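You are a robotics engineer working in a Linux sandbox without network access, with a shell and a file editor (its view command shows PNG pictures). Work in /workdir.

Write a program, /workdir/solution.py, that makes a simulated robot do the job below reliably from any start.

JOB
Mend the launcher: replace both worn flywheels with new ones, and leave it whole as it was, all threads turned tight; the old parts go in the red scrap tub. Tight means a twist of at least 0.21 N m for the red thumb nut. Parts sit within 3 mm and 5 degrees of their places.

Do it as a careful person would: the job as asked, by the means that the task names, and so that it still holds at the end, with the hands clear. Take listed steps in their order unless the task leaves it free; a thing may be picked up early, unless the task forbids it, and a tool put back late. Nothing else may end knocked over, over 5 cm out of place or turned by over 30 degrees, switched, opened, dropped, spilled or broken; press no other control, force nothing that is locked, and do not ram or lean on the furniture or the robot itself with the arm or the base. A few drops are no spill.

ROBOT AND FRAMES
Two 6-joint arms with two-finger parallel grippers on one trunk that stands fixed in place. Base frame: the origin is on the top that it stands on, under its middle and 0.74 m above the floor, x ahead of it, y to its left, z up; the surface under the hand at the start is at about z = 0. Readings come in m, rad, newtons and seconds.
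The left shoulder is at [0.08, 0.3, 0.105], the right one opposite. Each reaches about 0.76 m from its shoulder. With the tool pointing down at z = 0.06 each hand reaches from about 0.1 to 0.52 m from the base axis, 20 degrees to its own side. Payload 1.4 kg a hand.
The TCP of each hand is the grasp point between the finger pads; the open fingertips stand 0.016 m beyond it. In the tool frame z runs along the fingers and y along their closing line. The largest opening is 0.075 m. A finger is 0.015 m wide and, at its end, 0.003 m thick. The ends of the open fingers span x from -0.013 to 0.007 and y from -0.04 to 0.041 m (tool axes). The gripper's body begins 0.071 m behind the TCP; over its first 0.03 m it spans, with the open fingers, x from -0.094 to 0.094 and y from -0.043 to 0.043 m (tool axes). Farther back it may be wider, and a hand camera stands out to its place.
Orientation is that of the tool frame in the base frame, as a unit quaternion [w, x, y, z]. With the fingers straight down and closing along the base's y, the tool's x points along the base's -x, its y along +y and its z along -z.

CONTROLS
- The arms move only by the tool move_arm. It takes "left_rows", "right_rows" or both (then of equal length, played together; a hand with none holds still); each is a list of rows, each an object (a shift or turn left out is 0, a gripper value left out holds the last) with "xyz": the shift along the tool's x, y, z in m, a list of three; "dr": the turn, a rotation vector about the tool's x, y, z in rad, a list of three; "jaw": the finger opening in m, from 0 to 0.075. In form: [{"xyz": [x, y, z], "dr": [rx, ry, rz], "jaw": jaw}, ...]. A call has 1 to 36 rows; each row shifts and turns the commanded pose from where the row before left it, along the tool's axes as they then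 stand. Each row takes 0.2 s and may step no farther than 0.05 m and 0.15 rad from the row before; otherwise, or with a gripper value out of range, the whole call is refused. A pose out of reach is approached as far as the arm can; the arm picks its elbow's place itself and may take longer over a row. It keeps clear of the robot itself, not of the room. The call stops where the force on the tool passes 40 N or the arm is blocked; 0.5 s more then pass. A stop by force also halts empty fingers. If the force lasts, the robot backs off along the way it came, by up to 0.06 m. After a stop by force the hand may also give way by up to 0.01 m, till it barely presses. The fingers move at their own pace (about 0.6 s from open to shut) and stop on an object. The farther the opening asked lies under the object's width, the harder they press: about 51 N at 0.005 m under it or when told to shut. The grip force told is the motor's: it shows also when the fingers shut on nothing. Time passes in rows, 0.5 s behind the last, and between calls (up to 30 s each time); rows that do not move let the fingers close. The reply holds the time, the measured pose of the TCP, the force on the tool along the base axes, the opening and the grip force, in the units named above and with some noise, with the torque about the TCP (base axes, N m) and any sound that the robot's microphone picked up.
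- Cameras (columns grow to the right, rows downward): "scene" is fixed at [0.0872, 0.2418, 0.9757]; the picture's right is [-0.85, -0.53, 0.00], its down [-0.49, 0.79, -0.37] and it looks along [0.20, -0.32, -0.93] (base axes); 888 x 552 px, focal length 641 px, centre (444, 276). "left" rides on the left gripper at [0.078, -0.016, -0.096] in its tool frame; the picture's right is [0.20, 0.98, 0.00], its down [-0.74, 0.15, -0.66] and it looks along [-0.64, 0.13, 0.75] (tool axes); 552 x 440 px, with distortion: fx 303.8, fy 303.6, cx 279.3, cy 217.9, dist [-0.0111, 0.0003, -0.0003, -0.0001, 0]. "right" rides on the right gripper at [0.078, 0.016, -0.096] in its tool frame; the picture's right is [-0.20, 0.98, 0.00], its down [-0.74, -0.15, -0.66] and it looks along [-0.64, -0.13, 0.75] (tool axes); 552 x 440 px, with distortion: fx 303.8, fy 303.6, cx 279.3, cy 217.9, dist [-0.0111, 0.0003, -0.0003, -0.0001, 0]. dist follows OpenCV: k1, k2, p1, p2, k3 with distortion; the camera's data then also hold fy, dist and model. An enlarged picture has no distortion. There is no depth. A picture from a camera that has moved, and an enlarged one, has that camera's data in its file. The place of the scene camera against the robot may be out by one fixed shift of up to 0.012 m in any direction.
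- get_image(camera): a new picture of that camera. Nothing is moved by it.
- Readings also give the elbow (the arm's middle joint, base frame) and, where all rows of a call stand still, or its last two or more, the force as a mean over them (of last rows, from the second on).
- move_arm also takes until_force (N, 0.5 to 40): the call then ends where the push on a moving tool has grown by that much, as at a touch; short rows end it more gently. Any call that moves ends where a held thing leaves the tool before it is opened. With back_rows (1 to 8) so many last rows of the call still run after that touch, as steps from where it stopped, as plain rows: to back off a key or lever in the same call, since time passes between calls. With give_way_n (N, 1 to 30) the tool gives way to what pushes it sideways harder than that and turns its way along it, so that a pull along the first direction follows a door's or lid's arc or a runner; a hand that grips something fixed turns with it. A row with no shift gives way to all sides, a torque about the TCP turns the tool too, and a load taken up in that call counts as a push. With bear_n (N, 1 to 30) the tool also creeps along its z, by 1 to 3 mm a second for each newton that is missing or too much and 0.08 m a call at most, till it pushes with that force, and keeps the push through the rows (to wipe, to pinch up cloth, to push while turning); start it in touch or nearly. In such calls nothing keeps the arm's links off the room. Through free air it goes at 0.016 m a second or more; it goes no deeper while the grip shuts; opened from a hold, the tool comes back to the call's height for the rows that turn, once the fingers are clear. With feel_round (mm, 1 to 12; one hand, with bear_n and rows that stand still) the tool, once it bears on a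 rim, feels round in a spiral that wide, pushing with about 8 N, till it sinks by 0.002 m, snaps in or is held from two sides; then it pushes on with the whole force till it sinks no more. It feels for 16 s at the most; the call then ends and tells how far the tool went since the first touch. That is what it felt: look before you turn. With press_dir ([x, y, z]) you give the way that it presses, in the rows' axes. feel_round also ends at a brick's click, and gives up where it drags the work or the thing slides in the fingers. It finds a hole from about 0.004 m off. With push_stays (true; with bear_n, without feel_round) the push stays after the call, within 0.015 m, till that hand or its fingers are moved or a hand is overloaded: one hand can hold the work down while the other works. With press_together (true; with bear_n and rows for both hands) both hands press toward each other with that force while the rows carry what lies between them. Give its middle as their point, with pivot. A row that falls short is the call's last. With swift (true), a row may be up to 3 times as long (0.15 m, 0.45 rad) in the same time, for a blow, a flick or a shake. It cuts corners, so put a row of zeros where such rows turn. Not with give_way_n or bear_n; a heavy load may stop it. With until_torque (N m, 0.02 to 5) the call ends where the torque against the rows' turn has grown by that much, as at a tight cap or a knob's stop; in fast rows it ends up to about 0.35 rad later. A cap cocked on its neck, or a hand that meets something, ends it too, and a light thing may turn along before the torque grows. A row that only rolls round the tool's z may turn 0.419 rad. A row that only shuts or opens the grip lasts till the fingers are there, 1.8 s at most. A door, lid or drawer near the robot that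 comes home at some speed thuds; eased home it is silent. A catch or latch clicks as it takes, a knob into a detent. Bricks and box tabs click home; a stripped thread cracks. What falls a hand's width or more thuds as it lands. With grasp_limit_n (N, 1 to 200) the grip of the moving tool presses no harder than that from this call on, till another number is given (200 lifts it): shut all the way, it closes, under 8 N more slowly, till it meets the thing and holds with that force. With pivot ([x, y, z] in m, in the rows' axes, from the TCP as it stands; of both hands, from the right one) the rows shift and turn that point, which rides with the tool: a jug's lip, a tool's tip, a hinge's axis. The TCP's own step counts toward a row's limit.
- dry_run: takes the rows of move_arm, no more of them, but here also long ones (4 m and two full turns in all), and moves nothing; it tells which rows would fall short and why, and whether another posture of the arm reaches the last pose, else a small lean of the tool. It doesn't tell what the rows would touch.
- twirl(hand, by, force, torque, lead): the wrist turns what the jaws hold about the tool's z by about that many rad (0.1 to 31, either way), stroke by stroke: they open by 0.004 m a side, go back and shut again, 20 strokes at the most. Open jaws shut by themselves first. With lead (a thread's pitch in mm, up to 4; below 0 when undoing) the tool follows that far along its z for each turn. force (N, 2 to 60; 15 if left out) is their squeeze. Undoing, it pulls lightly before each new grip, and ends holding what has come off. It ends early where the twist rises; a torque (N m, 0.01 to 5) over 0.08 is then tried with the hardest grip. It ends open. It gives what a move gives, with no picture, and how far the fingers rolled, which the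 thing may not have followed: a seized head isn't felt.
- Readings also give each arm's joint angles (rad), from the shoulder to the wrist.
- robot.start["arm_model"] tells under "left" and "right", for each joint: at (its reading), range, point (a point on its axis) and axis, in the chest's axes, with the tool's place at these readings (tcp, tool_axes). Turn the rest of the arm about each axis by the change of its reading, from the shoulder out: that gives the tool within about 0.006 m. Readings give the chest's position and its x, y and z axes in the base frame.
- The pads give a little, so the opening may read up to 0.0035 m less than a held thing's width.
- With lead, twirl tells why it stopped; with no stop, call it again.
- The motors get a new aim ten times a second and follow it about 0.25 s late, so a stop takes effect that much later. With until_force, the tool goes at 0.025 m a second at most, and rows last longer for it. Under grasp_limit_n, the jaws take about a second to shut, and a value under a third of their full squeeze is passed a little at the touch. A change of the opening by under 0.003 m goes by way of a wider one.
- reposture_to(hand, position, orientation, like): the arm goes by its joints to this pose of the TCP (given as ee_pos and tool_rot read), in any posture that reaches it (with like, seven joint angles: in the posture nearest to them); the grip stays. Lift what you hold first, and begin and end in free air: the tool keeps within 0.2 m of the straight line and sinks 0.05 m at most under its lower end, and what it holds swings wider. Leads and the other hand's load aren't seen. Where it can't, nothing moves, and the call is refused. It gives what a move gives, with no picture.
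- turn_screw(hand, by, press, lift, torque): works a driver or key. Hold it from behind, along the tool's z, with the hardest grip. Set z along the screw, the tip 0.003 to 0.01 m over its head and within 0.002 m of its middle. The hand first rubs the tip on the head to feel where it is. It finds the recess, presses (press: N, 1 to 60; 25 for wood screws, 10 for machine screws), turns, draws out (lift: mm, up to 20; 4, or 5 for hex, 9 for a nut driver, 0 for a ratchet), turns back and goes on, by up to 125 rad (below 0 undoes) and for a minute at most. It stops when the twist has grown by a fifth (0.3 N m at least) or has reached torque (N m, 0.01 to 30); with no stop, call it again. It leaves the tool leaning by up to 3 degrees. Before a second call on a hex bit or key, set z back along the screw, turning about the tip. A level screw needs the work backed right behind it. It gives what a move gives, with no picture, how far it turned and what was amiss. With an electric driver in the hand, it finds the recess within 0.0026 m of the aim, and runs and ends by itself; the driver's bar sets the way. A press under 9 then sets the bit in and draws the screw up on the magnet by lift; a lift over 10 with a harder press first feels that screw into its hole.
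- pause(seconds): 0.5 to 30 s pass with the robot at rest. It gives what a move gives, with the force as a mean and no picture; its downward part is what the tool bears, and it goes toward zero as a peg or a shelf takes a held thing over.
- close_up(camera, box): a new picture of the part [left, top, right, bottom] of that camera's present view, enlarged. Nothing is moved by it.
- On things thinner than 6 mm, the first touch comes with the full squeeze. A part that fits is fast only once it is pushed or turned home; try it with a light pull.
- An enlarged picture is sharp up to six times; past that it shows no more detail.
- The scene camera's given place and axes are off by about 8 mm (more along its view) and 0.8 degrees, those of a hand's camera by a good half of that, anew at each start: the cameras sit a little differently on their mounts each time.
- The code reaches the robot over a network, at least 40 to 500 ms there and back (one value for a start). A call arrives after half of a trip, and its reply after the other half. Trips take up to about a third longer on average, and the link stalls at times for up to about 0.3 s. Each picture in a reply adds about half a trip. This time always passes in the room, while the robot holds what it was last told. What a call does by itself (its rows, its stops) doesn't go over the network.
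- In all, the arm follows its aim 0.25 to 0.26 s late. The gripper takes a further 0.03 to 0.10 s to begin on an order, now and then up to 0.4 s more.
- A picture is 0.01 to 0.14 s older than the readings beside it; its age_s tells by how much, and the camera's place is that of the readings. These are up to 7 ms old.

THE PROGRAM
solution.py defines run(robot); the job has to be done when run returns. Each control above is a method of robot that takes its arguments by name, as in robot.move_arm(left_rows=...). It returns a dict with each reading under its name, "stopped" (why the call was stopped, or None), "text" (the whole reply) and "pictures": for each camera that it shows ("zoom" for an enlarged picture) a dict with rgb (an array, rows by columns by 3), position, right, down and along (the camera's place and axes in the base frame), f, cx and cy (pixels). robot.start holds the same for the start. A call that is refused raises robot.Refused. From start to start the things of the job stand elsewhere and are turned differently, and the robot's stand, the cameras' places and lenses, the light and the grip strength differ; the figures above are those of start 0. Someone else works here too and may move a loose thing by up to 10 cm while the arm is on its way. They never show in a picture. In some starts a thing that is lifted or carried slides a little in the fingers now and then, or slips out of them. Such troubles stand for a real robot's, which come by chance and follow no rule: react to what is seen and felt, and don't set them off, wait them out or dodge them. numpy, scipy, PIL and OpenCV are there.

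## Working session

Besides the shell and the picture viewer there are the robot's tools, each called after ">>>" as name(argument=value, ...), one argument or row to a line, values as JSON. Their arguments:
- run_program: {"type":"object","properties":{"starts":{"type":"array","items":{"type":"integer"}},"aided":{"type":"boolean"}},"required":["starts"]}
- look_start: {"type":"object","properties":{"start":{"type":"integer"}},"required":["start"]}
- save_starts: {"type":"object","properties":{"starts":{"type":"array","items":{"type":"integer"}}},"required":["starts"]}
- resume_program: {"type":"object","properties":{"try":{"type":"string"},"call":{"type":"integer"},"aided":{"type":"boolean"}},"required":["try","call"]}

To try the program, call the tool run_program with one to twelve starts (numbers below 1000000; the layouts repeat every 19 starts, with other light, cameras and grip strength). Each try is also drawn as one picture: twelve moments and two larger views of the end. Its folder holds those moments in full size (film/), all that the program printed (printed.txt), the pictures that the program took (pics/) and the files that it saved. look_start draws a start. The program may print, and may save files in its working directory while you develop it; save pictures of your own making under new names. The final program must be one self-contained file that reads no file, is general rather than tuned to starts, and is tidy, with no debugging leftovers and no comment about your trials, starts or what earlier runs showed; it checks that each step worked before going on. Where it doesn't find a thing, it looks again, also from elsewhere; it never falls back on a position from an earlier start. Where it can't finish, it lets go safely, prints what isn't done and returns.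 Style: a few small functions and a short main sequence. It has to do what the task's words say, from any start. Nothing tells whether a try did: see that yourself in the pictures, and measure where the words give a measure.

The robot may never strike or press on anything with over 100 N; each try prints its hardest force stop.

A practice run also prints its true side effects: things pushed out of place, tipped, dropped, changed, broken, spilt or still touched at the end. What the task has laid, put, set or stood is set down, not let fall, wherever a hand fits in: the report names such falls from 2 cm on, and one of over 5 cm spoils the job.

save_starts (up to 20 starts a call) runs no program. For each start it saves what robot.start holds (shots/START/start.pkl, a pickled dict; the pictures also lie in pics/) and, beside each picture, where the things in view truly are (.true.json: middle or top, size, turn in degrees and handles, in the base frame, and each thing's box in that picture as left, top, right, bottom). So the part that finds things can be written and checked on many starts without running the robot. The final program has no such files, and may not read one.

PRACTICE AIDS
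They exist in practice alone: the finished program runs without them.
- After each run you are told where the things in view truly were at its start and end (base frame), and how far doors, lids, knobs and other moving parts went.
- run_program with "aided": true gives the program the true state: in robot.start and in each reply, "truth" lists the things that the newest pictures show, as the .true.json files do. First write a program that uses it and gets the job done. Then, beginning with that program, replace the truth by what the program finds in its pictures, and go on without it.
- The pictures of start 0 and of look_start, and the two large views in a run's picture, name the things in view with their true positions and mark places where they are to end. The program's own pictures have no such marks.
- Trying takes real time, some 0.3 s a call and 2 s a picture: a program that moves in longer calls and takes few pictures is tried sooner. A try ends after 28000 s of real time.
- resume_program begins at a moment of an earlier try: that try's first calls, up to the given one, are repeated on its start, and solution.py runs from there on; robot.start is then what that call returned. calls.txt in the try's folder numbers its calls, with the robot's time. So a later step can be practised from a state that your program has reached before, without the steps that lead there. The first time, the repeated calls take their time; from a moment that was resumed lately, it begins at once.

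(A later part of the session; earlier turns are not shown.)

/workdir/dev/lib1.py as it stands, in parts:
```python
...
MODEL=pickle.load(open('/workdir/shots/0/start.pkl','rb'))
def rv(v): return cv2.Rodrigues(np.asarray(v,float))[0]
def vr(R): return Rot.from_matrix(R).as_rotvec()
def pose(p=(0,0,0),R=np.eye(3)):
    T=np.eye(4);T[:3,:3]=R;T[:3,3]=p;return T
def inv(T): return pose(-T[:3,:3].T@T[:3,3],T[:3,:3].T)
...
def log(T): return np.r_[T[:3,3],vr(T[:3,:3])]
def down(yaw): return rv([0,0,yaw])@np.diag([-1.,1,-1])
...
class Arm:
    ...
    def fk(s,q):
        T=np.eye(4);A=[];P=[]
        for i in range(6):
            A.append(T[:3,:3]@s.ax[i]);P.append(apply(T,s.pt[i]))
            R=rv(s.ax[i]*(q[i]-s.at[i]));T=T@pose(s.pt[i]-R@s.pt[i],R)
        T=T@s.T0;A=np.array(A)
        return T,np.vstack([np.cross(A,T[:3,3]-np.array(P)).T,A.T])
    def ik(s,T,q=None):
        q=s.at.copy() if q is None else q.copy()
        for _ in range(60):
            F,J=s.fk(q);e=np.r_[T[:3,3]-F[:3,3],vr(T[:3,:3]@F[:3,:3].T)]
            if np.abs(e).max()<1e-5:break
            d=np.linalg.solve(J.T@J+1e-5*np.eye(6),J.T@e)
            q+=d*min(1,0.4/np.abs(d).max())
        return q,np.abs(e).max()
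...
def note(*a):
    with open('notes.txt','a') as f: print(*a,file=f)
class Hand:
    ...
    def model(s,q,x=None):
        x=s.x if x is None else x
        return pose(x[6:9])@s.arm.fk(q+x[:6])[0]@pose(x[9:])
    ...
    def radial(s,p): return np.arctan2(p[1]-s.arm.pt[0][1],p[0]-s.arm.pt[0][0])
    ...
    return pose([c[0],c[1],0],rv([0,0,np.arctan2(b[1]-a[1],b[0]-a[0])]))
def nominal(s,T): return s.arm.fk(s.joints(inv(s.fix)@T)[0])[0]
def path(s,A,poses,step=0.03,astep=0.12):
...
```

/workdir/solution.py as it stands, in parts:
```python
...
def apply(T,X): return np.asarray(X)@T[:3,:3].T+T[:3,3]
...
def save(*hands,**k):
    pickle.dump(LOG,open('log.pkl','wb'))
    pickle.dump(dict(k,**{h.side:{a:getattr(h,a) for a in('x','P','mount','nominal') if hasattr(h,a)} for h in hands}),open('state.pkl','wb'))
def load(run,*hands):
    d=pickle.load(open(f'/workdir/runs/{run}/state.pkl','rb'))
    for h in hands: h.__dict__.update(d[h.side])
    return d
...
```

View /tmp/a.png

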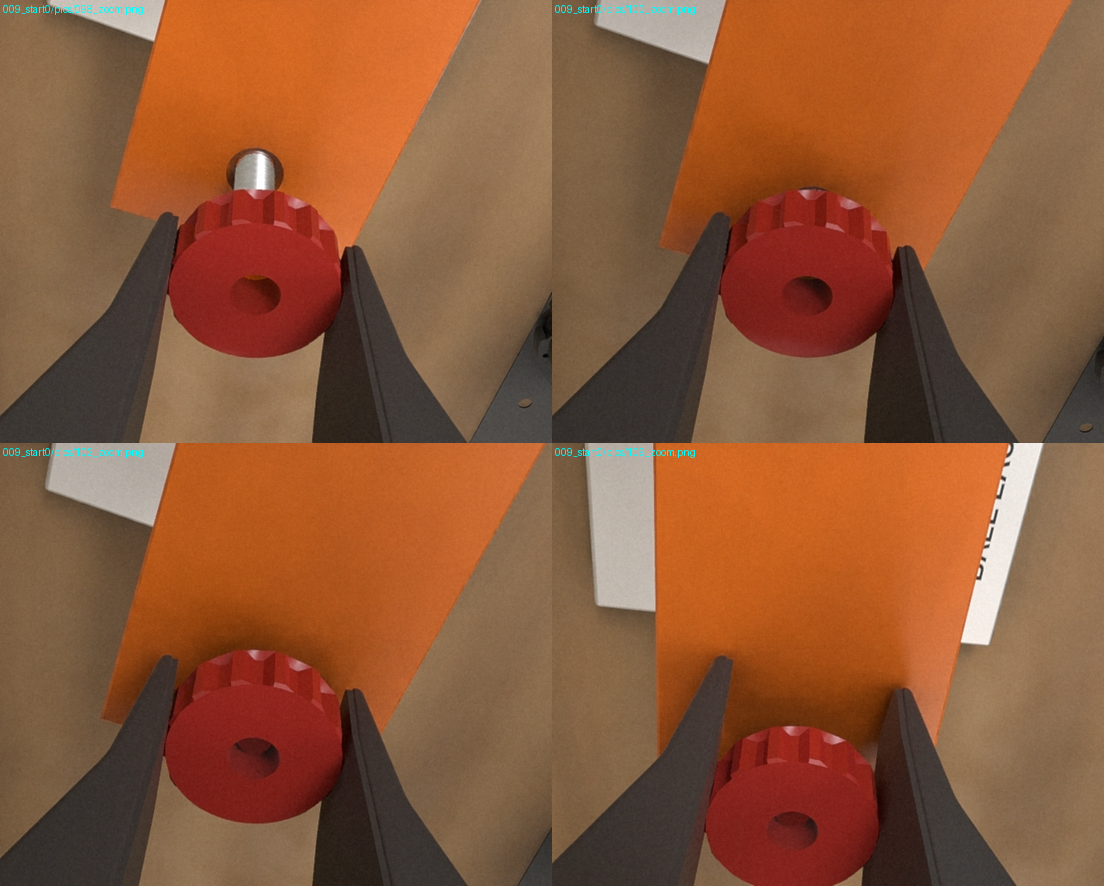

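```bash
cd /workdir; python3 - <<'EOF'
s=open('dev/lib1.py').read()
s=s[:s.index('def nominal(s,T)')]
s+='''
def held(p,yaw,tilt=0.0): return pose(p,down(yaw)@rv([0,-tilt,0]))
def between(A,B,step,astep):
    d=B[:3,3]-A[:3,3];w=vr(A[:3,:3].T@B[:3,:3]);n=max(1,int(np.ceil(max(np.linalg.norm(d)/step,np.linalg.norm(w)/astep))))
    return [pose(A[:3,3]+d*i/n,A[:3,:3]@rv(w*i/n)) for i in range(1,n+1)]
def up(T,dz): return pose([0,0,dz])@T
def turned(T,c,a): return pose(c)@pose(R=rv([0,0,a]))@pose(-np.array(c))@T
MARGIN=np.array([.05,.05,.05,.06,.1,.08])
class Hand(Hand):
    cmd=None
    def joints(s,T):
        T=pose(-s.x[6:9])@inv(s.fix)@T@pose(-s.x[9:]);a=s.radial(T[:3,3]);q=s.arm.at.copy()
        q[0]=-a;q[5]=np.clip((np.arctan2(-T[1,0],-T[0,0])-a+np.pi)%(2*np.pi)-np.pi,-2,2)
        q,e=s.arm.ik(T,q);return q-s.x[:6],e
    def ok(s,T):
        q,e=s.joints(T)
        return e<1e-3 and (q>s.arm.rng[:,0]+MARGIN).all() and (q<s.arm.rng[:,1]-MARGIN).all() and q[2]>0.55
    def leaned(s,T):
        a=s.radial(T[:3,3])
        for t in np.arange(0,1.2,0.02):
            L=pose(T[:3,3],rv(np.array([np.sin(a),-np.cos(a),0])*t)@T[:3,:3])
            if s.ok(L): return L
        raise RuntimeError(f'no reach {T}')
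    def play(s,*steps,step=0.04,astep=0.14,sync=True,**k):
        if sync or s.cmd is None: s.cmd=s.arm.fk(s.q)[0]
        rows=[]
        for T in steps:
            if np.isscalar(T): rows.append({'jaw':float(T)});continue
            if T is None: rows.append({});continue
            if not s.ok(T): note('   !! marginal reach',T[:3,3],s.joints(T))
            for B in between(s.cmd,s.arm.fk(s.joints(T)[0])[0],step,astep):
                d=log(inv(s.cmd)@B);rows.append({'xyz':d[:3].tolist(),'dr':d[3:].tolist()});s.cmd=B
        for i in range(0,len(rows),36):
            r=s.rows(rows[i:i+36],**k)
            if r['stopped'] or 'out of reach' in r['text']: s.cmd=None;break
        return r
    def travel(s,T,height,**k):
        A=s.T;ends=[s.leaned(up(X,max(0,height-X[2,3]))) for X in (A,T)]
        qa,qb=(s.joints(X)[0] for X in ends);way=[s.leaned(X) for X in between(A,up(A,max(0,height-A[2,3])),0.025,9)]
        n=int(np.ceil(max(np.abs(qb-qa)/[.09,.1,.1,.1,.1,.13])))
        for i in range(1,n+1):
            X=s.fix@s.model(qa+(qb-qa)*i/n);way.append(s.leaned(up(X,max(0,height-X[2,3]))))
        way+=[s.leaned(X) for X in between(up(T,max(0,height-T[2,3])),T,0.025,9)]
        return s.play(*way,step=0.048,astep=0.148,**k)
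    def zoom(s,box=(150,60,410,290)):
        return s.robot.close_up(camera=s.side,box=list(box))
def things(r,name): return [t for t in r['truth'] if t['name']==name]
def arc(H,p,tilt):
    a=H.radial(p);good=[x for x in np.arange(-2.4,2.41,0.05) if H.ok(held(p,a+x,tilt)) and H.ok(held(p+[0,0,.012],a+x,tilt))]
    return a+min(good),a+max(good)
'''
open('dev/lib2.py','w').write(s)
EOF
cat > /tmp/t.py <<'EOF'
exec(open('dev/lib2.py').read())
import time
class Rb: start=MODEL
H=Hand(Rb,'left')
for z in (0.02,0.075,0.128,0.14,0.155):
  for tilt in (0,0.12,0.24,0.36,0.48):
    s=f'z={z} tilt={tilt}: '
    for r in (0.14,0.18,0.22,0.26,0.30,0.34,0.38,0.40,0.42,0.44,0.46,0.48):
        g=[x for x in np.arange(0,2.61,0.1) if H.ok(held([0.06+r,0.3,z],x,tilt))]
        s+=f' {r:.2f}:'+(f'{g[0]:.1f}-{g[-1]:.1f}' if g else '   -   ')
    print(s)
EOF
time python3 /tmp/t.py
```

```text
z=0.02 tilt=0:  0.14:0.0-2.2 0.18:0.0-2.2 0.22:0.0-2.1 0.26:0.0-2.1 0.30:0.0-2.1 0.34:0.0-2.0 0.38:0.0-2.0 0.40:0.0-2.0 0.42:0.0-2.0 0.44:0.0-2.0 0.46:0.0-2.0 0.48:1.0-2.0
z=0.02 tilt=0.12:  0.14:0.0-2.1 0.18:0.0-2.0 0.22:0.0-2.0 0.26:0.0-2.0 0.30:0.0-2.0 0.34:0.0-2.0 0.38:0.0-2.0 0.40:0.0-2.0 0.42:0.0-2.0 0.44:0.0-2.0 0.46:0.0-2.0 0.48:0.0-2.0
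z=0.02 tilt=0.24:  0.14:0.0-1.9 0.18:0.0-1.9 0.22:0.0-1.9 0.26:0.0-1.9 0.30:0.0-1.9 0.34:0.0-1.9 0.38:0.0-1.9 0.40:0.0-1.9 0.42:0.0-1.9 0.44:0.0-1.9 0.46:0.0-1.9 0.48:0.0-1.9
z=0.02 tilt=0.36:  0.14:0.0-1.8 0.18:0.0-1.8 0.22:0.0-1.8 0.26:0.0-1.8 0.30:0.0-1.9 0.34:0.0-1.9 0.38:0.0-1.9 0.40:0.0-1.9 0.42:0.0-1.9 0.44:0.0-1.9 0.46:0.0-1.9 0.48:0.0-1.7
z=0.02 tilt=0.48:  0.14:0.0-1.6 0.18:0.0-1.7 0.22:0.0-1.7 0.26:0.0-1.8 0.30:0.0-1.8 0.34:0.0-1.8 0.38:0.0-1.8 0.40:0.0-1.8 0.42:0.0-1.8 0.44:0.0-1.8 0.46:0.0-1.8 0.48:0.0-1.6
z=0.075 tilt=0:  0.14:0.0-2.2 0.18:0.0-2.2 0.22:0.0-2.1 0.26:0.0-2.1 0.30:0.0-2.1 0.34:0.0-2.0 0.38:0.0-2.0 0.40:0.0-2.0 0.42:0.0-2.0 0.44:1.0-2.0 0.46:1.5-2.0 0.48:1.9-2.0
z=0.075 tilt=0.12:  0.14:0.0-2.1 0.18:0.0-2.0 0.22:0.0-2.0 0.26:0.0-2.0 0.30:0.0-2.0 0.34:0.0-2.0 0.38:0.0-2.0 0.40:0.0-2.0 0.42:0.0-2.0 0.44:0.0-2.0 0.46:0.0-2.0 0.48:   -   
z=0.075 tilt=0.24:  0.14:0.0-1.9 0.18:0.0-1.9 0.22:0.0-1.9 0.26:0.0-1.9 0.30:0.0-1.9 0.34:0.0-1.9 0.38:0.0-1.9 0.40:0.0-1.9 0.42:0.0-1.9 0.44:0.0-1.9 0.46:0.0-1.6 0.48:0.0-1.2
z=0.075 tilt=0.36:  0.14:0.0-1.8 0.18:0.0-1.8 0.22:0.0-1.8 0.26:0.0-1.8 0.30:0.0-1.9 0.34:0.0-1.9 0.38:0.0-1.9 0.40:0.0-1.9 0.42:0.0-1.8 0.44:0.0-1.7 0.46:0.0-1.5 0.48:0.0-1.3
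z=0.075 tilt=0.48:  0.14:0.0-1.6 0.18:0.0-1.7 0.22:0.0-1.7 0.26:0.0-1.8 0.30:0.0-1.8 0.34:0.0-1.8 0.38:0.0-1.8 0.40:0.0-1.8 0.42:0.0-1.7 0.44:0.0-1.6 0.46:0.0-1.5 0.48:0.0-1.4
z=0.128 tilt=0:  0.14:0.0-1.8 0.18:0.0-2.2 0.22:0.0-2.1 0.26:0.0-2.1 0.30:0.0-2.1 0.34:0.0-2.0 0.38:1.1-2.0 0.40:1.6-2.0 0.42:2.0-2.0 0.44:   -    0.46:   -    0.48:   -   
z=0.128 tilt=0.12:  0.14:0.0-1.6 0.18:0.0-2.0 0.22:0.0-2.0 0.26:0.0-2.0 0.30:0.0-2.0 0.34:0.0-2.0 0.38:0.0-2.0 0.40:0.0-1.5 0.42:0.0-0.1 0.44:   -    0.46:   -    0.48:   -   
z=0.128 tilt=0.24:  0.14:0.0-1.5 0.18:0.0-1.8 0.22:0.0-1.9 0.26:0.0-1.9 0.30:0.0-1.9 0.34:0.0-1.9 0.38:0.0-1.6 0.40:0.0-1.5 0.42:0.0-1.3 0.44:0.0-1.0 0.46:0.0-0.6 0.48:   -   
z=0.128 tilt=0.36:  0.14:0.0-1.4 0.18:0.0-1.6 0.22:0.0-1.8 0.26:0.0-1.8 0.30:0.0-1.8 0.34:0.0-1.7 0.38:0.0-1.6 0.40:0.0-1.5 0.42:0.0-1.4 0.44:0.0-1.2 0.46:0.0-1.1 0.48:0.0-0.8
z=0.128 tilt=0.48:  0.14:0.0-1.2 0.18:0.0-1.5 0.22:0.0-1.6 0.26:0.0-1.7 0.30:0.0-1.7 0.34:0.0-1.6 0.38:0.0-1.5 0.40:0.0-1.4 0.42:0.0-1.4 0.44:0.0-1.3 0.46:0.0-1.2 0.48:0.0-1.1
z=0.14 tilt=0:  0.14:0.0-1.3 0.18:0.0-2.2 0.22:0.0-2.1 0.26:0.0-2.1 0.30:0.0-2.1 0.34:0.3-2.0 0.38:1.6-2.0 0.40:   -    0.42:   -    0.44:   -    0.46:   -    0.48:   -   
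z=0.14 tilt=0.12:  0.14:0.0-1.3 0.18:0.0-1.8 0.22:0.0-2.0 0.26:0.0-2.0 0.30:0.0-2.0 0.34:0.0-2.0 0.38:0.0-1.5 0.40:0.0-0.7 0.42:   -    0.44:   -    0.46:   -    0.48:   -   
z=0.14 tilt=0.24:  0.14:0.0-1.3 0.18:0.0-1.6 0.22:0.0-1.8 0.26:0.0-1.9 0.30:0.0-1.8 0.34:0.0-1.7 0.38:0.0-1.5 0.40:0.0-1.3 0.42:0.0-1.1 0.44:0.0-0.8 0.46:   -    0.48:   -   
z=0.14 tilt=0.36:  0.14:0.0-1.2 0.18:0.0-1.5 0.22:0.0-1.6 0.26:0.0-1.7 0.30:0.0-1.7 0.34:0.0-1.6 0.38:0.0-1.4 0.40:0.0-1.4 0.42:0.0-1.2 0.44:0.0-1.1 0.46:0.0-0.9 0.48:0.0-0.7
z=0.14 tilt=0.48:  0.14:0.0-1.1 0.18:0.0-1.4 0.22:0.0-1.5 0.26:0.0-1.6 0.30:0.0-1.6 0.34:0.0-1.5 0.38:0.0-1.4 0.40:0.0-1.4 0.42:0.0-1.3 0.44:0.0-1.2 0.46:0.0-1.1 0.48:0.0-1.0
z=0.155 tilt=0:  0.14:   -    0.18:0.0-1.2 0.22:0.0-2.1 0.26:0.0-2.1 0.30:0.3-2.1 0.34:1.6-2.0 0.38:   -    0.40:   -    0.42:   -    0.44:   -    0.46:   -    0.48:   -   
z=0.155 tilt=0.12:  0.14:0.0-0.9 0.18:0.0-1.4 0.22:0.0-1.7 0.26:0.0-1.8 0.30:0.0-1.8 0.34:0.0-1.5 0.38:0.0-0.4 0.40:   -    0.42:   -    0.44:   -    0.46:   -    0.48:   -   
z=0.155 tilt=0.24:  0.14:0.0-1.0 0.18:0.0-1.4 0.22:0.0-1.5 0.26:0.0-1.6 0.30:0.0-1.6 0.34:0.0-1.5 0.38:0.0-1.2 0.40:0.0-1.0 0.42:0.0-0.8 0.44:0.0-0.2 0.46:   -    0.48:   -   
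z=0.155 tilt=0.36:  0.14:0.0-1.0 0.18:0.0-1.3 0.22:0.0-1.4 0.26:0.0-1.5 0.30:0.0-1.5 0.34:0.0-1.4 0.38:0.0-1.3 0.40:0.0-1.2 0.42:0.0-1.1 0.44:0.0-1.0 0.46:0.0-0.8 0.48:0.0-0.3
z=0.155 tilt=0.48:  0.14:0.0-1.0 0.18:0.0-1.2 0.22:0.0-1.4 0.26:0.0-1.4 0.30:0.0-1.4 0.34:0.0-1.4 0.38:0.0-1.3 0.40:0.0-1.3 0.42:0.0-1.2 0.44:0.0-1.1 0.46:0.0-1.0 0.48:0.0-0.9
real	0m15.689s
user	0m15.754s
sys	0m0.060s
```

```bash
cd /workdir; cat > dev/e7.py <<'EOF'
def run(robot):
    L=Hand(robot,'left');R=Hand(robot,'right');W=load('008_start0',L,R)['W']
    try:
        H=L;n=apply(W,[-.11,0,.122]);yaw=H.radial(n)
        def P(a,z): return held([n[0],n[1],z],yaw+a)
        def say(tag):
            H.say(tag);t=max(things(H.r,'red thumb nut'),key=lambda t:t['centre'][1]);b=things(H.r,'launcher base')[0]
            note('          nut',t['centre'],t['yaw'],t['tilt'],'base',b['centre'],b['yaw'],'lag',log(inv(H.read)@H.cmd)[5].round(3) if H.cmd is not None else None)
        S=2.0;z=0.131
        H.play(P(S,z),step=0.005);say('dn')
        for k in range(8):
            dz=-0.00125*2*S/6.283
            fw=[P(a,z+dz*(S-a)/2/S) for a in np.linspace(S,-S,11)[1:]]
            H.play(*fw,sync=False,astep=0.44,swift=True);say('rolled');z+=dz
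            H.play(0.042,*[P(a,z) for a in np.linspace(-S,S,11)[1:]],0.0,astep=0.44,swift=True,sync=False,grasp_limit_n=25);say('back')
        for a in np.arange(S-0.1,-S,-0.1):
            H.play(P(a,z),sync=False);say('more')
            if abs(H.m[2])>0.45:break
    finally: save(L,R,W=W)
EOF
cat dev/lib2.py dev/e7.py > solution.py
```

```text
(no output)
```

>>> resume_program(
  try="008_start0",
  call=75,
  aided=true,
)

```text
start 0: the program ran to its end; ended at 192 s after 56 calls; force stops 0; side effects: bl nut0 is still touched; picture: runs/010_start0/film.png
truly, at the start (base frame, m): launcher base middle [0.213, 0.09, 0.062], turned -98.0 degrees; wheel guard middle [0.213, 0.09, 0.104], turned -98.0 degrees; new flywheel middle [0.403, -0.105, 0.01], turned -115.0 degrees; new flywheel middle [0.414, 0.004, 0.01], turned -38.0 degrees; red thumb nut middle [0.228, 0.199, 0.115], turned -98.0 degrees; red thumb nut middle [0.198, -0.019, 0.115], turned -98.0 degrees; worn flywheel middle [0.22, 0.14, 0.069], turned -98.0 degrees; worn flywheel middle [0.206, 0.039, 0.069], turned -98.0 degrees; red scrap tub top [0.332, -0.245, 0.004], turned -90.0 degrees; scrap tub middle [0.332, -0.245, 0.018], turned -90.0 degrees; drum gear middle [0.422, -0.405, 0.018], turned -79.0 degrees; double gear middle [0.337, -0.415, 0.01], turned -73.0 degrees; steel axle middle [0.252, -0.42, 0.035], turned -90.0 degrees; double gear middle [0.412, -0.495, 0.01], turned -56.0 degrees; crank pinion middle [0.332, -0.5, 0.028], turned -90.0 degrees; axle block middle [0.252, -0.465, 0.011], turned -90.0 degrees
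truly, at the end (base frame, m): launcher base middle [0.215, 0.09, 0.062], turned -99.0 degrees; wheel guard middle [0.215, 0.09, 0.104], turned -99.0 degrees; new flywheel middle [0.403, -0.105, 0.01], turned -115.0 degrees; new flywheel middle [0.414, 0.004, 0.01], turned -38.0 degrees; red thumb nut middle [0.232, 0.199, 0.115], turned 84.0 degrees; red thumb nut middle [0.198, -0.018, 0.115], turned -99.0 degrees; worn flywheel middle [0.207, 0.04, 0.069], turned -99.0 degrees; red scrap tub top [0.332, -0.245, 0.004], turned -90.0 degrees; scrap tub middle [0.332, -0.245, 0.018], turned -90.0 degrees; drum gear middle [0.422, -0.405, 0.018], turned -79.0 degrees; double gear middle [0.337, -0.415, 0.01], turned -73.0 degrees; steel axle middle [0.252, -0.42, 0.035], turned -90.0 degrees; steel axle middle [0.252, -0.45, 0.035], turned -90.0 degrees; double gear middle [0.412, -0.495, 0.01], turned -56.0 degrees; crank pinion middle [0.332, -0.5, 0.028], turned -90.0 degrees; axle block middle [0.252, -0.465, 0.011], turned -90.0 degrees
```

```bash
cd /workdir; cut -c1-200 runs/010_start0/notes.txt | paste - - | sed 's/  */ /g'
```

```text
dn t=105.8 l p=[230.3 198.9 134.1] z=[-0.004 0.001] f=[0.4 2.2 2.3] m=[-0.02 0.04 0.02] w=0.0294 g=9.5 q6=1.813 	 nut [0.231, 0.199, 0.122] -38.0 0 base [0.215, 0.09, 0.062] -99.0 lag 0.01
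rolled t=108.5 l p=[231.3 200. 133. ] z=[-0.004 0.008] f=[-2.2 1.2 -1.1] m=[-0.14 -0.04 0.11] w=0.0294 g=10.0 q6=-1.782 	 nut [0.231, 0.199, 0.122] 93.0 0 base [0.215, 0.09, 0.062] -99.0 lag 0.016
back t=112.6 l p=[230.4 199.6 131.3] z=[-0.004 0.01 ] f=[-0.5 0. -0.4] m=[ 0.02 -0.13 0.04] w=0.0286 g=23.0 q6=1.803 	 nut [0.231, 0.199, 0.122] 93.0 0 base [0.215, 0.09, 0.062] -99.0 lag -0.001
rolled t=115.2 l p=[231. 199.8 130.5] z=[-0.006 0.007] f=[-1.2 0.3 -1.5] m=[-0.22 -0.22 0.1 ] w=0.0286 g=22.4 q6=-1.778 	 nut [0.231, 0.199, 0.121] -134.0 0 base [0.215, 0.09, 0.062] -99.0 lag 0.019
back t=119.1 l p=[230.6 200. 129.4] z=[-0.006 0.009] f=[ 1.3 -0.3 0.2] m=[-0.01 0.04 -0.04] w=0.0288 g=23.1 q6=1.794 	 nut [0.231, 0.199, 0.121] -134.0 0 base [0.215, 0.09, 0.062] -99.0 lag -0.007
rolled t=121.8 l p=[230.6 199.2 128.6] z=[-0.005 0.005] f=[ 2.3 -0.2 0.6] m=[-0.13 0.11 0.08] w=0.0286 g=22.2 q6=-1.782 	 nut [0.231, 0.199, 0.12] -2.0 0 base [0.215, 0.09, 0.062] -99.0 lag 0.014
back t=125.6 l p=[230.7 199.6 130.4] z=[-0.001 0.01 ] f=[ 1.7 -0.1 0.9] m=[ 0.04 0.06 -0.03] w=0.0288 g=23.1 q6=1.799 	 nut [0.231, 0.199, 0.12] -2.0 0 base [0.215, 0.09, 0.062] -99.0 lag -0.007
rolled t=128.3 l p=[231.1 199.5 129.6] z=[0.003 0.007] f=[2.4 0.1 2.3] m=[-0.18 0.04 0.06] w=0.0288 g=23.7 q6=-1.782 	 nut [0.231, 0.199, 0.119] 130.0 0 base [0.215, 0.09, 0.062] -99.0 lag 0.012
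back t=132.2 l p=[230.7 200.2 128.8] z=[-0.004 0.011] f=[ 1.4 -0.7 1. ] m=[0.04 0.08 0. ] w=0.0283 g=23.6 q6=1.796 	 nut [0.231, 0.199, 0.119] 130.0 0 base [0.215, 0.09, 0.062] -99.0 lag -0.004
rolled t=134.8 l p=[230.7 199.7 128.2] z=[-0.009 0.004] f=[-2. 0.8 -0.3] m=[-0.36 -0.22 0.14] w=0.0283 g=23.6 q6=-1.784 	 nut [0.231, 0.199, 0.119] -98.0 0 base [0.215, 0.09, 0.062] -99.0 lag 0.019
back t=138.7 l p=[230.8 200.1 128.8] z=[-0.004 0.011] f=[-0.3 -0.1 1.1] m=[ 0.03 -0.09 -0.05] w=0.0291 g=23.5 q6=1.794 	 nut [0.231, 0.199, 0.119] -96.0 0 base [0.215, 0.09, 0.062] -99.0 lag -0.007
rolled t=141.6 l p=[231. 200.2 127.7] z=[-0.001 0.004] f=[ 3. -2.6 1. ] m=[-0.11 0.08 0.1 ] w=0.0291 g=23.3 q6=-1.78 	 nut [0.231, 0.199, 0.118] 37.0 0 base [0.215, 0.09, 0.062] -99.0 lag 0.019
back t=145.4 l p=[231. 199.7 126.8] z=[-0.003 0.009] f=[-0.2 -1.3 0.8] m=[0.02 0.01 0.04] w=0.0286 g=23.6 q6=1.801 	 nut [0.232, 0.199, 0.118] 37.0 0 base [0.215, 0.09, 0.062] -99.0 lag -0.001
rolled t=148.1 l p=[231.1 199.7 125.8] z=[-0. 0.008] f=[3.1 0.3 1.1] m=[-0.19 0.06 0.07] w=0.0286 g=23.0 q6=-1.777 	 nut [0.232, 0.199, 0.117] 170.0 0 base [0.215, 0.09, 0.062] -99.0 lag 0.017
back t=152.0 l p=[231. 200.1 127.6] z=[-0.003 0.009] f=[ 1. -1. 1.5] m=[0. 0.01 0.02] w=0.0288 g=23.1 q6=1.801 	 nut [0.232, 0.199, 0.117] 170.0 0 base [0.215, 0.09, 0.062] -99.0 lag -0.001
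rolled t=154.6 l p=[231.1 199.6 126.6] z=[-0.007 0.005] f=[ 0.8 -0.7 -0.2] m=[-0.33 -0.16 0.12] w=0.0288 g=23.3 q6=-1.785 	 nut [0.232, 0.199, 0.116] -59.0 0 base [0.215, 0.09, 0.062] -99.0 lag 0.014
back t=158.5 l p=[231.1 200.7 126.8] z=[-0.003 0.01 ] f=[ 1.4 -0.6 0.5] m=[ 0.01 0.06 -0.04] w=0.0286 g=22.9 q6=1.796 	 nut [0.232, 0.199, 0.116] -58.0 0 base [0.215, 0.09, 0.062] -99.0 lag -0.003
more t=159.3 l p=[231. 200.7 126.8] z=[0.004 0.01 ] f=[-0.2 -0.6 0.1] m=[-0.01 0.32 0.04] w=0.0286 g=22.8 q6=1.712 	 nut [0.232, 0.199, 0.116] -63.0 0 base [0.215, 0.09, 0.062] -99.0 lag 0.015
more t=160.2 l p=[231. 200.8 126.8] z=[0.003 0.01 ] f=[-0.5 0.2 -0.6] m=[0.02 0.17 0.05] w=0.0286 g=22.5 q6=1.607 	 nut [0.232, 0.199, 0.116] -69.0 0 base [0.215, 0.09, 0.062] -99.0 lag 0.01
more t=161.1 l p=[231.4 201.1 126.8] z=[0.002 0.008] f=[-1.1 -1.9 -0.3] m=[0.14 0.2 0.09] w=0.0286 g=22.3 q6=1.508 	 nut [0.232, 0.199, 0.116] -74.0 0 base [0.215, 0.09, 0.062] -99.0 lag 0.011
more t=162.1 l p=[230.9 200.2 126.6] z=[0.001 0.007] f=[-1.4 -0.5 -0.7] m=[0.1 0.14 0.04] w=0.0286 g=22.2 q6=1.415 	 nut [0.232, 0.199, 0.116] -79.0 0 base [0.215, 0.09, 0.062] -99.0 lag 0.014
more t=162.9 l p=[231.3 200.6 126.7] z=[-0.002 0.005] f=[-3.3 -0.3 -1.1] m=[ 0.11 -0.1 0.07] w=0.0286 g=22.9 q6=1.314 	 nut [0.232, 0.199, 0.116] -85.0 0 base [0.215, 0.09, 0.062] -99.0 lag 0.013
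more t=163.8 l p=[231.2 200.3 126.6] z=[0. 0.006] f=[-2. 1.6 -1.4] m=[0.1 0.1 0.03] w=0.0286 g=22.2 q6=1.227 	 nut [0.232, 0.199, 0.116] -91.0 0 base [0.215, 0.09, 0.062] -99.0 lag 0.013
more t=164.6 l p=[231.2 200.2 126.6] z=[0.001 0.006] f=[-1.6 1.5 -1.8] m=[0.05 0.11 0.03] w=0.0286 g=22.2 q6=1.14 	 nut [0.232, 0.199, 0.116] -96.0 0 base [0.215, 0.09, 0.062] -99.0 lag 0.019
more t=165.5 l p=[231.2 199.9 126.6] z=[0.003 0.007] f=[-1.7 0.5 -1.2] m=[0.1 0.14 0.03] w=0.0286 g=22.3 q6=1.049 	 nut [0.232, 0.199, 0.116] -102.0 0 base [0.215, 0.09, 0.062] -99.0 lag 0.016
more t=166.3 l p=[231.1 199.9 126.6] z=[-0.001 0.006] f=[-1.8 0.8 -1.1] m=[0.15 0.06 0.06] w=0.0286 g=22.4 q6=0.958 	 nut [0.232, 0.199, 0.116] -107.0 0 base [0.215, 0.09, 0.062] -99.0 lag 0.015
more t=167.2 l p=[231.4 199.9 126.5] z=[-0. 0.002] f=[-0.1 0.1 -0.8] m=[0.19 0.16 0.05] w=0.0286 g=21.9 q6=0.866 	 nut [0.232, 0.199, 0.116] -113.0 0 base [0.215, 0.09, 0.062] -99.0 lag 0.013
more t=168.1 l p=[231.3 200.2 126.4] z=[0.003 0.003] f=[ 1.3 -0.3 0. ] m=[0.12 0.12 0.04] w=0.0286 g=22.3 q6=0.787 	 nut [0.232, 0.199, 0.116] -118.0 0 base [0.215, 0.09, 0.062] -99.0 lag 0.023
more t=169.1 l p=[231.6 200.2 126.2] z=[0.004 0.003] f=[-2.7 2.1 -1.7] m=[-0.1 -0.14 0.08] w=0.0286 g=21.7 q6=0.696 	 nut [0.232, 0.199, 0.116] -123.0 0 base [0.215, 0.09, 0.062] -99.0 lag 0.015
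more t=169.9 l p=[231.1 200.3 126.5] z=[0.006 0.007] f=[-2.4 2.2 -2.1] m=[-0.08 0.03 0.03] w=0.0286 g=21.2 q6=0.609 	 nut [0.232, 0.199, 0.116] -129.0 0 base [0.215, 0.09, 0.062] -99.0 lag 0.01
more t=170.8 l p=[231.1 200. 126.5] z=[0.005 0.004] f=[-0.6 0.1 -0.7] m=[0.18 0. 0.03] w=0.0286 g=20.9 q6=0.531 	 nut [0.232, 0.199, 0.116] -134.0 0 base [0.215, 0.09, 0.062] -99.0 lag 0.019
more t=171.7 l p=[231.1 199.9 126.4] z=[0.004 0.003] f=[-0.9 0.6 -1.6] m=[0.25 0.05 0.03] w=0.0283 g=21.3 q6=0.447 	 nut [0.232, 0.199, 0.116] -139.0 0 base [0.215, 0.09, 0.062] -99.0 lag 0.02
more t=172.5 l p=[231. 199.8 126.4] z=[0.005 0.002] f=[-0.7 -1.1 -1.1] m=[0.18 0.03 0.04] w=0.0283 g=21.7 q6=0.361 	 nut [0.232, 0.199, 0.116] -145.0 0 base [0.215, 0.09, 0.062] -99.0 lag 0.018
more t=173.4 l p=[231.2 199.9 126.3] z=[0.004 0.001] f=[-4. 1.4 -4.4] m=[-0.08 -0.08 0.11] w=0.0283 g=21.2 q6=0.272 	 nut [0.232, 0.199, 0.116] -151.0 0 base [0.215, 0.09, 0.062] -99.0 lag 0.012
more t=174.2 l p=[231.5 199.8 126.2] z=[0.002 0.005] f=[3.9 0.1 1.7] m=[-0.13 0.13 0.11] w=0.0283 g=20.9 q6=0.188 	 nut [0.232, 0.199, 0.116] -157.0 0 base [0.215, 0.09, 0.062] -99.0 lag 0.01
more t=175.1 l p=[231.5 199.6 126.3] z=[0.002 0.002] f=[ 1.1 -0.1 0.8] m=[ 0.28 -0.04 -0.02] w=0.0283 g=21.3 q6=0.105 	 nut [0.232, 0.199, 0.116] -162.0 0 base [0.215, 0.09, 0.062] -99.0 lag 0.01
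more t=175.9 l p=[231.5 199.4 126.3] z=[0.002 0.002] f=[ 0.6 -0.6 0.5] m=[0.16 0.02 0.02] w=0.0283 g=21.2 q6=0.026 	 nut [0.232, 0.199, 0.116] -168.0 0 base [0.215, 0.09, 0.062] -99.0 lag 0.014
more t=176.8 l p=[231.5 199.5 125.8] z=[ 0. -0.] f=[-1.5 3.2 0.3] m=[-0.17 0.02 0.06] w=0.0283 g=21.5 q6=-0.058 	 nut [0.232, 0.199, 0.116] -173.0 0 base [0.215, 0.09, 0.062] -99.0 lag 0.015
more t=177.7 l p=[231.3 200. 126.3] z=[-0.002 0.004] f=[-2. 1.7 -0.6] m=[-0.18 0.03 0.05] w=0.0283 g=21.2 q6=-0.143 	 nut [0.232, 0.199, 0.116] -179.0 0 base [0.215, 0.09, 0.062] -99.0 lag 0.013
more t=178.6 l p=[231.5 199.7 126.1] z=[-0.004 -0.001] f=[ 0.5 -0.9 0.1] m=[ 0.07 -0.09 0.07] w=0.0283 g=20.8 q6=-0.222 	 nut [0.232, 0.199, 0.116] 176.0 0 base [0.215, 0.09, 0.062] -99.0 lag 0.019
more t=179.4 l p=[231.7 199.2 126. ] z=[-0.003 0.002] f=[-0.2 -0.5 0.4] m=[-0.12 0.06 0.09] w=0.0283 g=21.1 q6=-0.307 	 nut [0.232, 0.199, 0.116] 170.0 0 base [0.215, 0.09, 0.062] -99.0 lag 0.015
more t=180.3 l p=[231.7 198.9 125.9] z=[-0.004 -0.001] f=[ 1.7 -0.4 0.5] m=[ 0.2 -0.13 0.04] w=0.0283 g=21.5 q6=-0.394 	 nut [0.232, 0.199, 0.116] 164.0 0 base [0.215, 0.09, 0.062] -99.0 lag 0.013
more t=181.1 l p=[231.7 198.9 125.8] z=[-0.006 0.001] f=[ 1.4 -2.8 2. ] m=[ 0.24 -0.13 0.09] w=0.0283 g=21.3 q6=-0.476 	 nut [0.232, 0.199, 0.116] 158.0 0 base [0.215, 0.09, 0.062] -99.0 lag 0.013
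more t=181.9 l p=[231.6 199.4 125.8] z=[-0.006 0.005] f=[ 2.4 -3.4 2.5] m=[ 0.2 -0.16 0.06] w=0.0283 g=21.6 q6=-0.56 	 nut [0.232, 0.199, 0.116] 153.0 0 base [0.215, 0.09, 0.062] -99.0 lag 0.018
more t=182.8 l p=[231.3 199.3 125.9] z=[-0.005 0.003] f=[ 0. -1.9 0.8] m=[ 0.1 -0.2 0.04] w=0.0283 g=20.9 q6=-0.642 	 nut [0.232, 0.199, 0.116] 147.0 0 base [0.215, 0.09, 0.062] -99.0 lag 0.021
more t=183.6 l p=[231.4 199. 125.8] z=[-0.006 0.003] f=[-0.2 -1.7 -0.4] m=[ 0.06 -0.32 0.07] w=0.0283 g=21.2 q6=-0.733 	 nut [0.232, 0.199, 0.116] 142.0 0 base [0.215, 0.09, 0.062] -99.0 lag 0.018
more t=184.5 l p=[231.3 199. 125.8] z=[-0.005 0.003] f=[ 0.3 -1.5 1.5] m=[ 0.11 -0.25 0.05] w=0.0283 g=20.9 q6=-0.82 	 nut [0.232, 0.199, 0.116] 136.0 0 base [0.215, 0.09, 0.062] -99.0 lag 0.017
more t=185.3 l p=[231.4 198.8 125.7] z=[-0.006 0.001] f=[ 0.6 -1.7 2. ] m=[ 0.12 -0.26 0.09] w=0.0283 g=21.5 q6=-0.915 	 nut [0.232, 0.199, 0.116] 130.0 0 base [0.215, 0.09, 0.062] -99.0 lag 0.013
more t=186.3 l p=[231.4 198.6 125.7] z=[-0.004 -0.004] f=[0.1 3.3 0.5] m=[-0.15 -0.02 -0.02] w=0.0283 g=21.4 q6=-1.005 	 nut [0.232, 0.199, 0.116] 124.0 0 base [0.215, 0.09, 0.062] -99.0 lag 0.013
more t=187.1 l p=[231.1 199.1 125.4] z=[-0.006 -0.003] f=[ 3.2 -0.3 1.7] m=[-0.13 0.2 0.06] w=0.0283 g=21.2 q6=-1.093 	 nut [0.232, 0.199, 0.116] 119.0 0 base [0.215, 0.09, 0.062] -99.0 lag 0.018
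more t=188.0 l p=[231.4 199. 125.5] z=[-0.01 -0.006] f=[ 0.6 -0.5 -0.1] m=[ 0.06 -0.29 0.06] w=0.0283 g=21.4 q6=-1.187 	 nut [0.232, 0.199, 0.116] 113.0 0 base [0.215, 0.09, 0.062] -99.0 lag 0.022
more t=188.8 l p=[231.3 199.7 125.8] z=[-0.011 -0.003] f=[-2.1 -0.2 0.5] m=[-0.02 -0.36 0.09] w=0.0283 g=21.3 q6=-1.286 	 nut [0.232, 0.199, 0.116] 107.0 0 base [0.215, 0.09, 0.062] -99.0 lag 0.016
more t=189.7 l p=[231. 198.9 125.8] z=[-0.012 -0.001] f=[ 2.5 -0.4 0. ] m=[-0.04 0.01 0.08] w=0.0283 g=21.1 q6=-1.375 	 nut [0.232, 0.199, 0.115] 102.0 0 base [0.215, 0.09, 0.062] -99.0 lag 0.019
more t=190.5 l p=[230.6 199. 125.5] z=[-0.009 0.002] f=[ 2.3 -1.8 1.4] m=[ 0.02 -0.16 0.03] w=0.0283 g=21.4 q6=-1.478 	 nut [0.232, 0.199, 0.115] 96.0 0 base [0.215, 0.09, 0.062] -99.0 lag 0.012
more t=191.4 l p=[230.6 199. 125.4] z=[-0.01 0. ] f=[ 0.4 -0.4 1.2] m=[-0.07 -0.32 0.08] w=0.0283 g=20.6 q6=-1.58 	 nut [0.232, 0.199, 0.115] 90.0 0 base [0.215, 0.09, 0.062] -99.0 lag 0.013
more t=192.2 l p=[230.7 198.8 125.6] z=[-0.007 0.003] f=[ 3.4 -1.6 1.8] m=[0.07 0.27 0.08] w=0.0283 g=21.4 q6=-1.681 	 nut [0.232, 0.199, 0.115] 84.0 0 base [0.215, 0.09, 0.062] -99.0 lag 0.011
```

```bash
cd /workdir; cat > dev/e7.py <<'EOF'
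def run(robot):
    L=Hand(robot,'left');R=Hand(robot,'right');W=load('008_start0',L,R)['W']
    try:
        H=L;n=apply(W,[-.11,0,.122]);yaw=H.radial(n)
        def P(a,z): return held([n[0],n[1],z],yaw+a)
        def say(tag):
            t=max(things(H.r,'red thumb nut'),key=lambda t:t['centre'][1]);b=things(H.r,'launcher base')[0]
            note(tag,(H.p*1000).round(1),H.f,H.m,H.w,H.g,'nut',t['centre'][2],t['yaw'],'base',b['centre'][:2],b['yaw'],'lag',log(inv(H.read)@H.cmd)[5].round(3) if H.cmd is not None else None,[l for l in H.r['text'].split('\n') if not l.startswith(('left','right','chest','t:'))] or '')
        S=1.9;z=0.1255
        H.play(0.042,*[P(a,z) for a in np.linspace(-S,S,11)[1:]],0.0,astep=0.44,swift=True,grasp_limit_n=25);say('back')
        k=0
        for a in np.arange(S-0.1,-S,-0.1):
            H.play(P(a,z),sync=False);say('more')
            k+=abs(H.m[2])>0.2
            if k>5:break
        H.play(None,None,None,sync=False);say('still')
        H.play(0.042,sync=False);say('open')
    finally: save(L,R,W=W)
EOF
cat dev/lib2.py dev/e7.py > solution.py; tail -1 runs/010_start0/calls.txt
```

```text
131 192.2 s move_arm
```

>>> resume_program(
  try="010_start0",
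  call=131,
  aided=true,
)

```text
start 0: the program ran to its end; ended at 226 s after 34 calls; force stops 0; side effects: none; picture: runs/011_start0/film.png
truly, at the start (base frame, m): launcher base middle [0.213, 0.09, 0.062], turned -98.0 degrees; wheel guard middle [0.213, 0.09, 0.104], turned -98.0 degrees; new flywheel middle [0.403, -0.105, 0.01], turned -115.0 degrees; new flywheel middle [0.414, 0.004, 0.01], turned -38.0 degrees; red thumb nut middle [0.228, 0.199, 0.115], turned -98.0 degrees; red thumb nut middle [0.198, -0.019, 0.115], turned -98.0 degrees; worn flywheel middle [0.22, 0.14, 0.069], turned -98.0 degrees; worn flywheel middle [0.206, 0.039, 0.069], turned -98.0 degrees; red scrap tub top [0.332, -0.245, 0.004], turned -90.0 degrees; scrap tub middle [0.332, -0.245, 0.018], turned -90.0 degrees; drum gear middle [0.422, -0.405, 0.018], turned -79.0 degrees; double gear middle [0.337, -0.415, 0.01], turned -73.0 degrees; steel axle middle [0.252, -0.42, 0.035], turned -90.0 degrees; double gear middle [0.412, -0.495, 0.01], turned -56.0 degrees; crank pinion middle [0.332, -0.5, 0.028], turned -90.0 degrees; axle block middle [0.252, -0.465, 0.011], turned -90.0 degrees
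truly, at the end (base frame, m): launcher base middle [0.215, 0.09, 0.062], turned -99.0 degrees; wheel guard middle [0.215, 0.09, 0.104], turned -99.0 degrees; new flywheel middle [0.403, -0.105, 0.01], turned -115.0 degrees; new flywheel middle [0.414, 0.004, 0.01], turned -38.0 degrees; red thumb nut middle [0.232, 0.199, 0.115], turned -67.0 degrees; red thumb nut middle [0.198, -0.018, 0.115], turned -99.0 degrees; worn flywheel middle [0.207, 0.04, 0.069], turned -99.0 degrees; red scrap tub top [0.332, -0.245, 0.004], turned -90.0 degrees; scrap tub middle [0.332, -0.245, 0.018], turned -90.0 degrees; drum gear middle [0.422, -0.405, 0.018], turned -79.0 degrees; double gear middle [0.337, -0.415, 0.01], turned -73.0 degrees; steel axle middle [0.252, -0.42, 0.035], turned -90.0 degrees; steel axle middle [0.252, -0.45, 0.035], turned -90.0 degrees; double gear middle [0.412, -0.495, 0.01], turned -56.0 degrees; crank pinion middle [0.332, -0.5, 0.028], turned -90.0 degrees; axle block middle [0.252, -0.465, 0.011], turned -90.0 degrees
```

```bash
cd /workdir; cut -c1-200 runs/011_start0/notes.txt | sed 's/  */ /g'
```

```text
back [231.8 201.3 127.5] [1. 0.1 1.2] [-0.01 -0.02 -0.01] 0.0288 21.8 nut 0.115 85.0 base [0.215, 0.091] -99.0 lag -0.012 
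more [231.8 201.3 127.5] [-0.7 -0.2 0. ] [0.05 0.29 0.08] 0.0288 22.1 nut 0.115 80.0 base [0.215, 0.091] -99.0 lag 0.003 
more [231.9 201.6 127.5] [-1.6 -0.9 0.5] [0.11 0.07 0.04] 0.0288 22.0 nut 0.115 74.0 base [0.215, 0.091] -99.0 lag 0.001 
more [231.8 201.3 127.3] [ 0.2 -1.2 -0.5] [0.06 0.19 0. ] 0.0288 21.6 nut 0.115 69.0 base [0.215, 0.091] -99.0 lag 0.002 
more [231.8 201.2 127.3] [-0.2 0.5 0. ] [0.08 0.17 0.07] 0.0288 21.8 nut 0.115 64.0 base [0.215, 0.091] -99.0 lag 0.01 
more [231.9 201.2 127.3] [-1.6 -1.1 -0.2] [0.2 0.19 0.03] 0.0288 22.5 nut 0.115 58.0 base [0.215, 0.091] -99.0 lag 0.007 
more [231.8 200.9 127.3] [-2.9 1.2 1.3] [0.01 0.13 0.04] 0.0286 21.3 nut 0.115 52.0 base [0.215, 0.091] -99.0 lag 0.005 
more [232.2 201.3 127.3] [-1.3 -0.3 -0.6] [0.24 0.11 0.04] 0.0286 21.7 nut 0.115 47.0 base [0.215, 0.091] -99.0 lag 0.009 
more [231.8 200.9 127.1] [-1.7 2. -0.1] [-0.12 0.03 0.08] 0.0286 21.5 nut 0.115 41.0 base [0.215, 0.091] -99.0 lag -0.0 
more [232.1 200.8 127. ] [-2.8 2. 0.5] [-0.15 -0.15 0.07] 0.0286 21.2 nut 0.115 36.0 base [0.215, 0.091] -99.0 lag 0.004 
more [232.3 200.9 126.9] [ 2.5 -1.9 1.6] [0.16 0.1 0.02] 0.0286 21.7 nut 0.115 30.0 base [0.215, 0.091] -99.0 lag 0.008 
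more [232.4 200.2 126.9] [-0.5 0.6 1.4] [0.18 0.01 0.06] 0.0286 21.5 nut 0.115 25.0 base [0.215, 0.091] -99.0 lag 0.01 
more [232. 200.2 126.8] [-1.5 0.9 -1.4] [-0.02 -0.08 0.08] 0.0286 21.0 nut 0.115 20.0 base [0.215, 0.091] -99.0 lag 0.007 
more [232.3 200.7 126.8] [ 0.1 -1.1 0.9] [ 0.07 -0.08 0.07] 0.0286 26.0 nut 0.115 14.0 base [0.215, 0.091] -99.0 lag 0.002 
more [232.6 200.2 126.8] [-0.2 -1.9 -0.2] [ 0.07 -0.01 0.09] 0.0286 25.5 nut 0.115 8.0 base [0.215, 0.091] -99.0 lag 0.006 
more [232.3 200. 127. ] [-2.7 2. -0.2] [-0.17 -0.05 0.05] 0.0286 25.7 nut 0.115 3.0 base [0.215, 0.091] -99.0 lag 0.0 
more [232.2 199.9 126.9] [-1.3 1.5 -0.3] [-0.2 -0.03 0.11] 0.0286 25.3 nut 0.115 -3.0 base [0.215, 0.091] -99.0 lag 0.006 
more [232.3 199.8 126.8] [ 0.9 -0.5 -0.3] [-0.11 0.1 0.07] 0.0286 25.1 nut 0.115 -8.0 base [0.215, 0.091] -99.0 lag 0.001 
more [232.4 199.6 126.7] [ 1.4 -2. 1.5] [ 0.23 -0.04 0.07] 0.0286 25.0 nut 0.115 -14.0 base [0.215, 0.091] -99.0 lag 0.006 
more [232.6 199. 126.5] [ 1.8 -1.5 1.9] [0.25 0.01 0.06] 0.0283 24.6 nut 0.115 -19.0 base [0.215, 0.091] -99.0 lag 0.007 
more [232.3 199.4 126.6] [ 0.9 -0.7 0.6] [ 0.08 -0.08 0.04] 0.0283 24.9 nut 0.115 -25.0 base [0.215, 0.091] -99.0 lag 0.005 
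more [232.3 199.1 126.5] [-0.1 -0.4 0.2] [ 0.02 -0.1 0.07] 0.0283 24.4 nut 0.115 -30.0 base [0.215, 0.091] -99.0 lag 0.01 
more [232.1 199. 126.5] [ 1.4 -2.2 0.8] [ 0.25 -0.14 0.06] 0.0283 25.0 nut 0.115 -36.0 base [0.215, 0.091] -99.0 lag 0.014 
more [232.3 198.8 126.4] [ 1.3 -1.9 0.5] [ 0.16 -0.15 0.12] 0.0283 24.4 nut 0.115 -41.0 base [0.215, 0.091] -99.0 lag 0.017 
more [232.4 198.6 126.4] [ 2.8 -1.5 1.3] [-0.1 0.1 0.16] 0.0283 24.6 nut 0.115 -46.0 base [0.215, 0.091] -99.0 lag 0.015 
more [231.7 198.9 126.4] [ 0.5 -2. 0.1] [ 0.14 -0.18 0.14] 0.0283 24.6 nut 0.115 -51.0 base [0.215, 0.091] -99.0 lag 0.022 
more [231.6 199. 126.3] [ 0. -1.7 0.6] [ 0.13 -0.16 0.26] 0.0283 24.3 nut 0.115 -55.0 base [0.215, 0.091] -99.0 lag 0.033 
more [231.6 198.5 126.3] [ 0. -0.5 0. ] [ 0.01 -0.18 0.29] 0.0283 23.7 nut 0.115 -59.0 base [0.215, 0.091] -99.0 lag 0.038 
more [231.7 198.3 126.3] [-0.4 0.4 -0.2] [ 0.04 -0.21 0.33] 0.0283 23.9 nut 0.115 -63.0 base [0.215, 0.091] -99.0 lag 0.05 
more [231.8 198.3 126.3] [ 4. -1.3 2.7] [0.03 0.17 0.46] 0.0283 24.6 nut 0.115 -66.0 base [0.215, 0.091] -99.0 lag 0.056 
more [231.4 199.6 126.5] [ 1.9 0.6 -0.3] [-0.04 0.1 0.42] 0.0288 26.7 nut 0.115 -66.0 base [0.215, 0.09] -99.0 lag 0.039 
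more [231.8 200.6 126.4] [ 2.2 -2. 1.1] [ 0.01 -0.05 0.34] 0.0291 27.2 nut 0.115 -67.0 base [0.215, 0.09] -99.0 lag 0.034 
still [231.9 200.5 126.3] [0.9 0.5 0.5] [-0.06 0. 0.3 ] 0.0291 27.3 nut 0.115 -67.0 base [0.215, 0.09] -99.0 lag 0.031 
open [232.3 200.5 126.4] [1.2 0.8 0.2] [-0.04 0.01 0.03] 0.042 0.1 nut 0.115 -67.0 base [0.215, 0.09] -99.0 lag 0.004 
```

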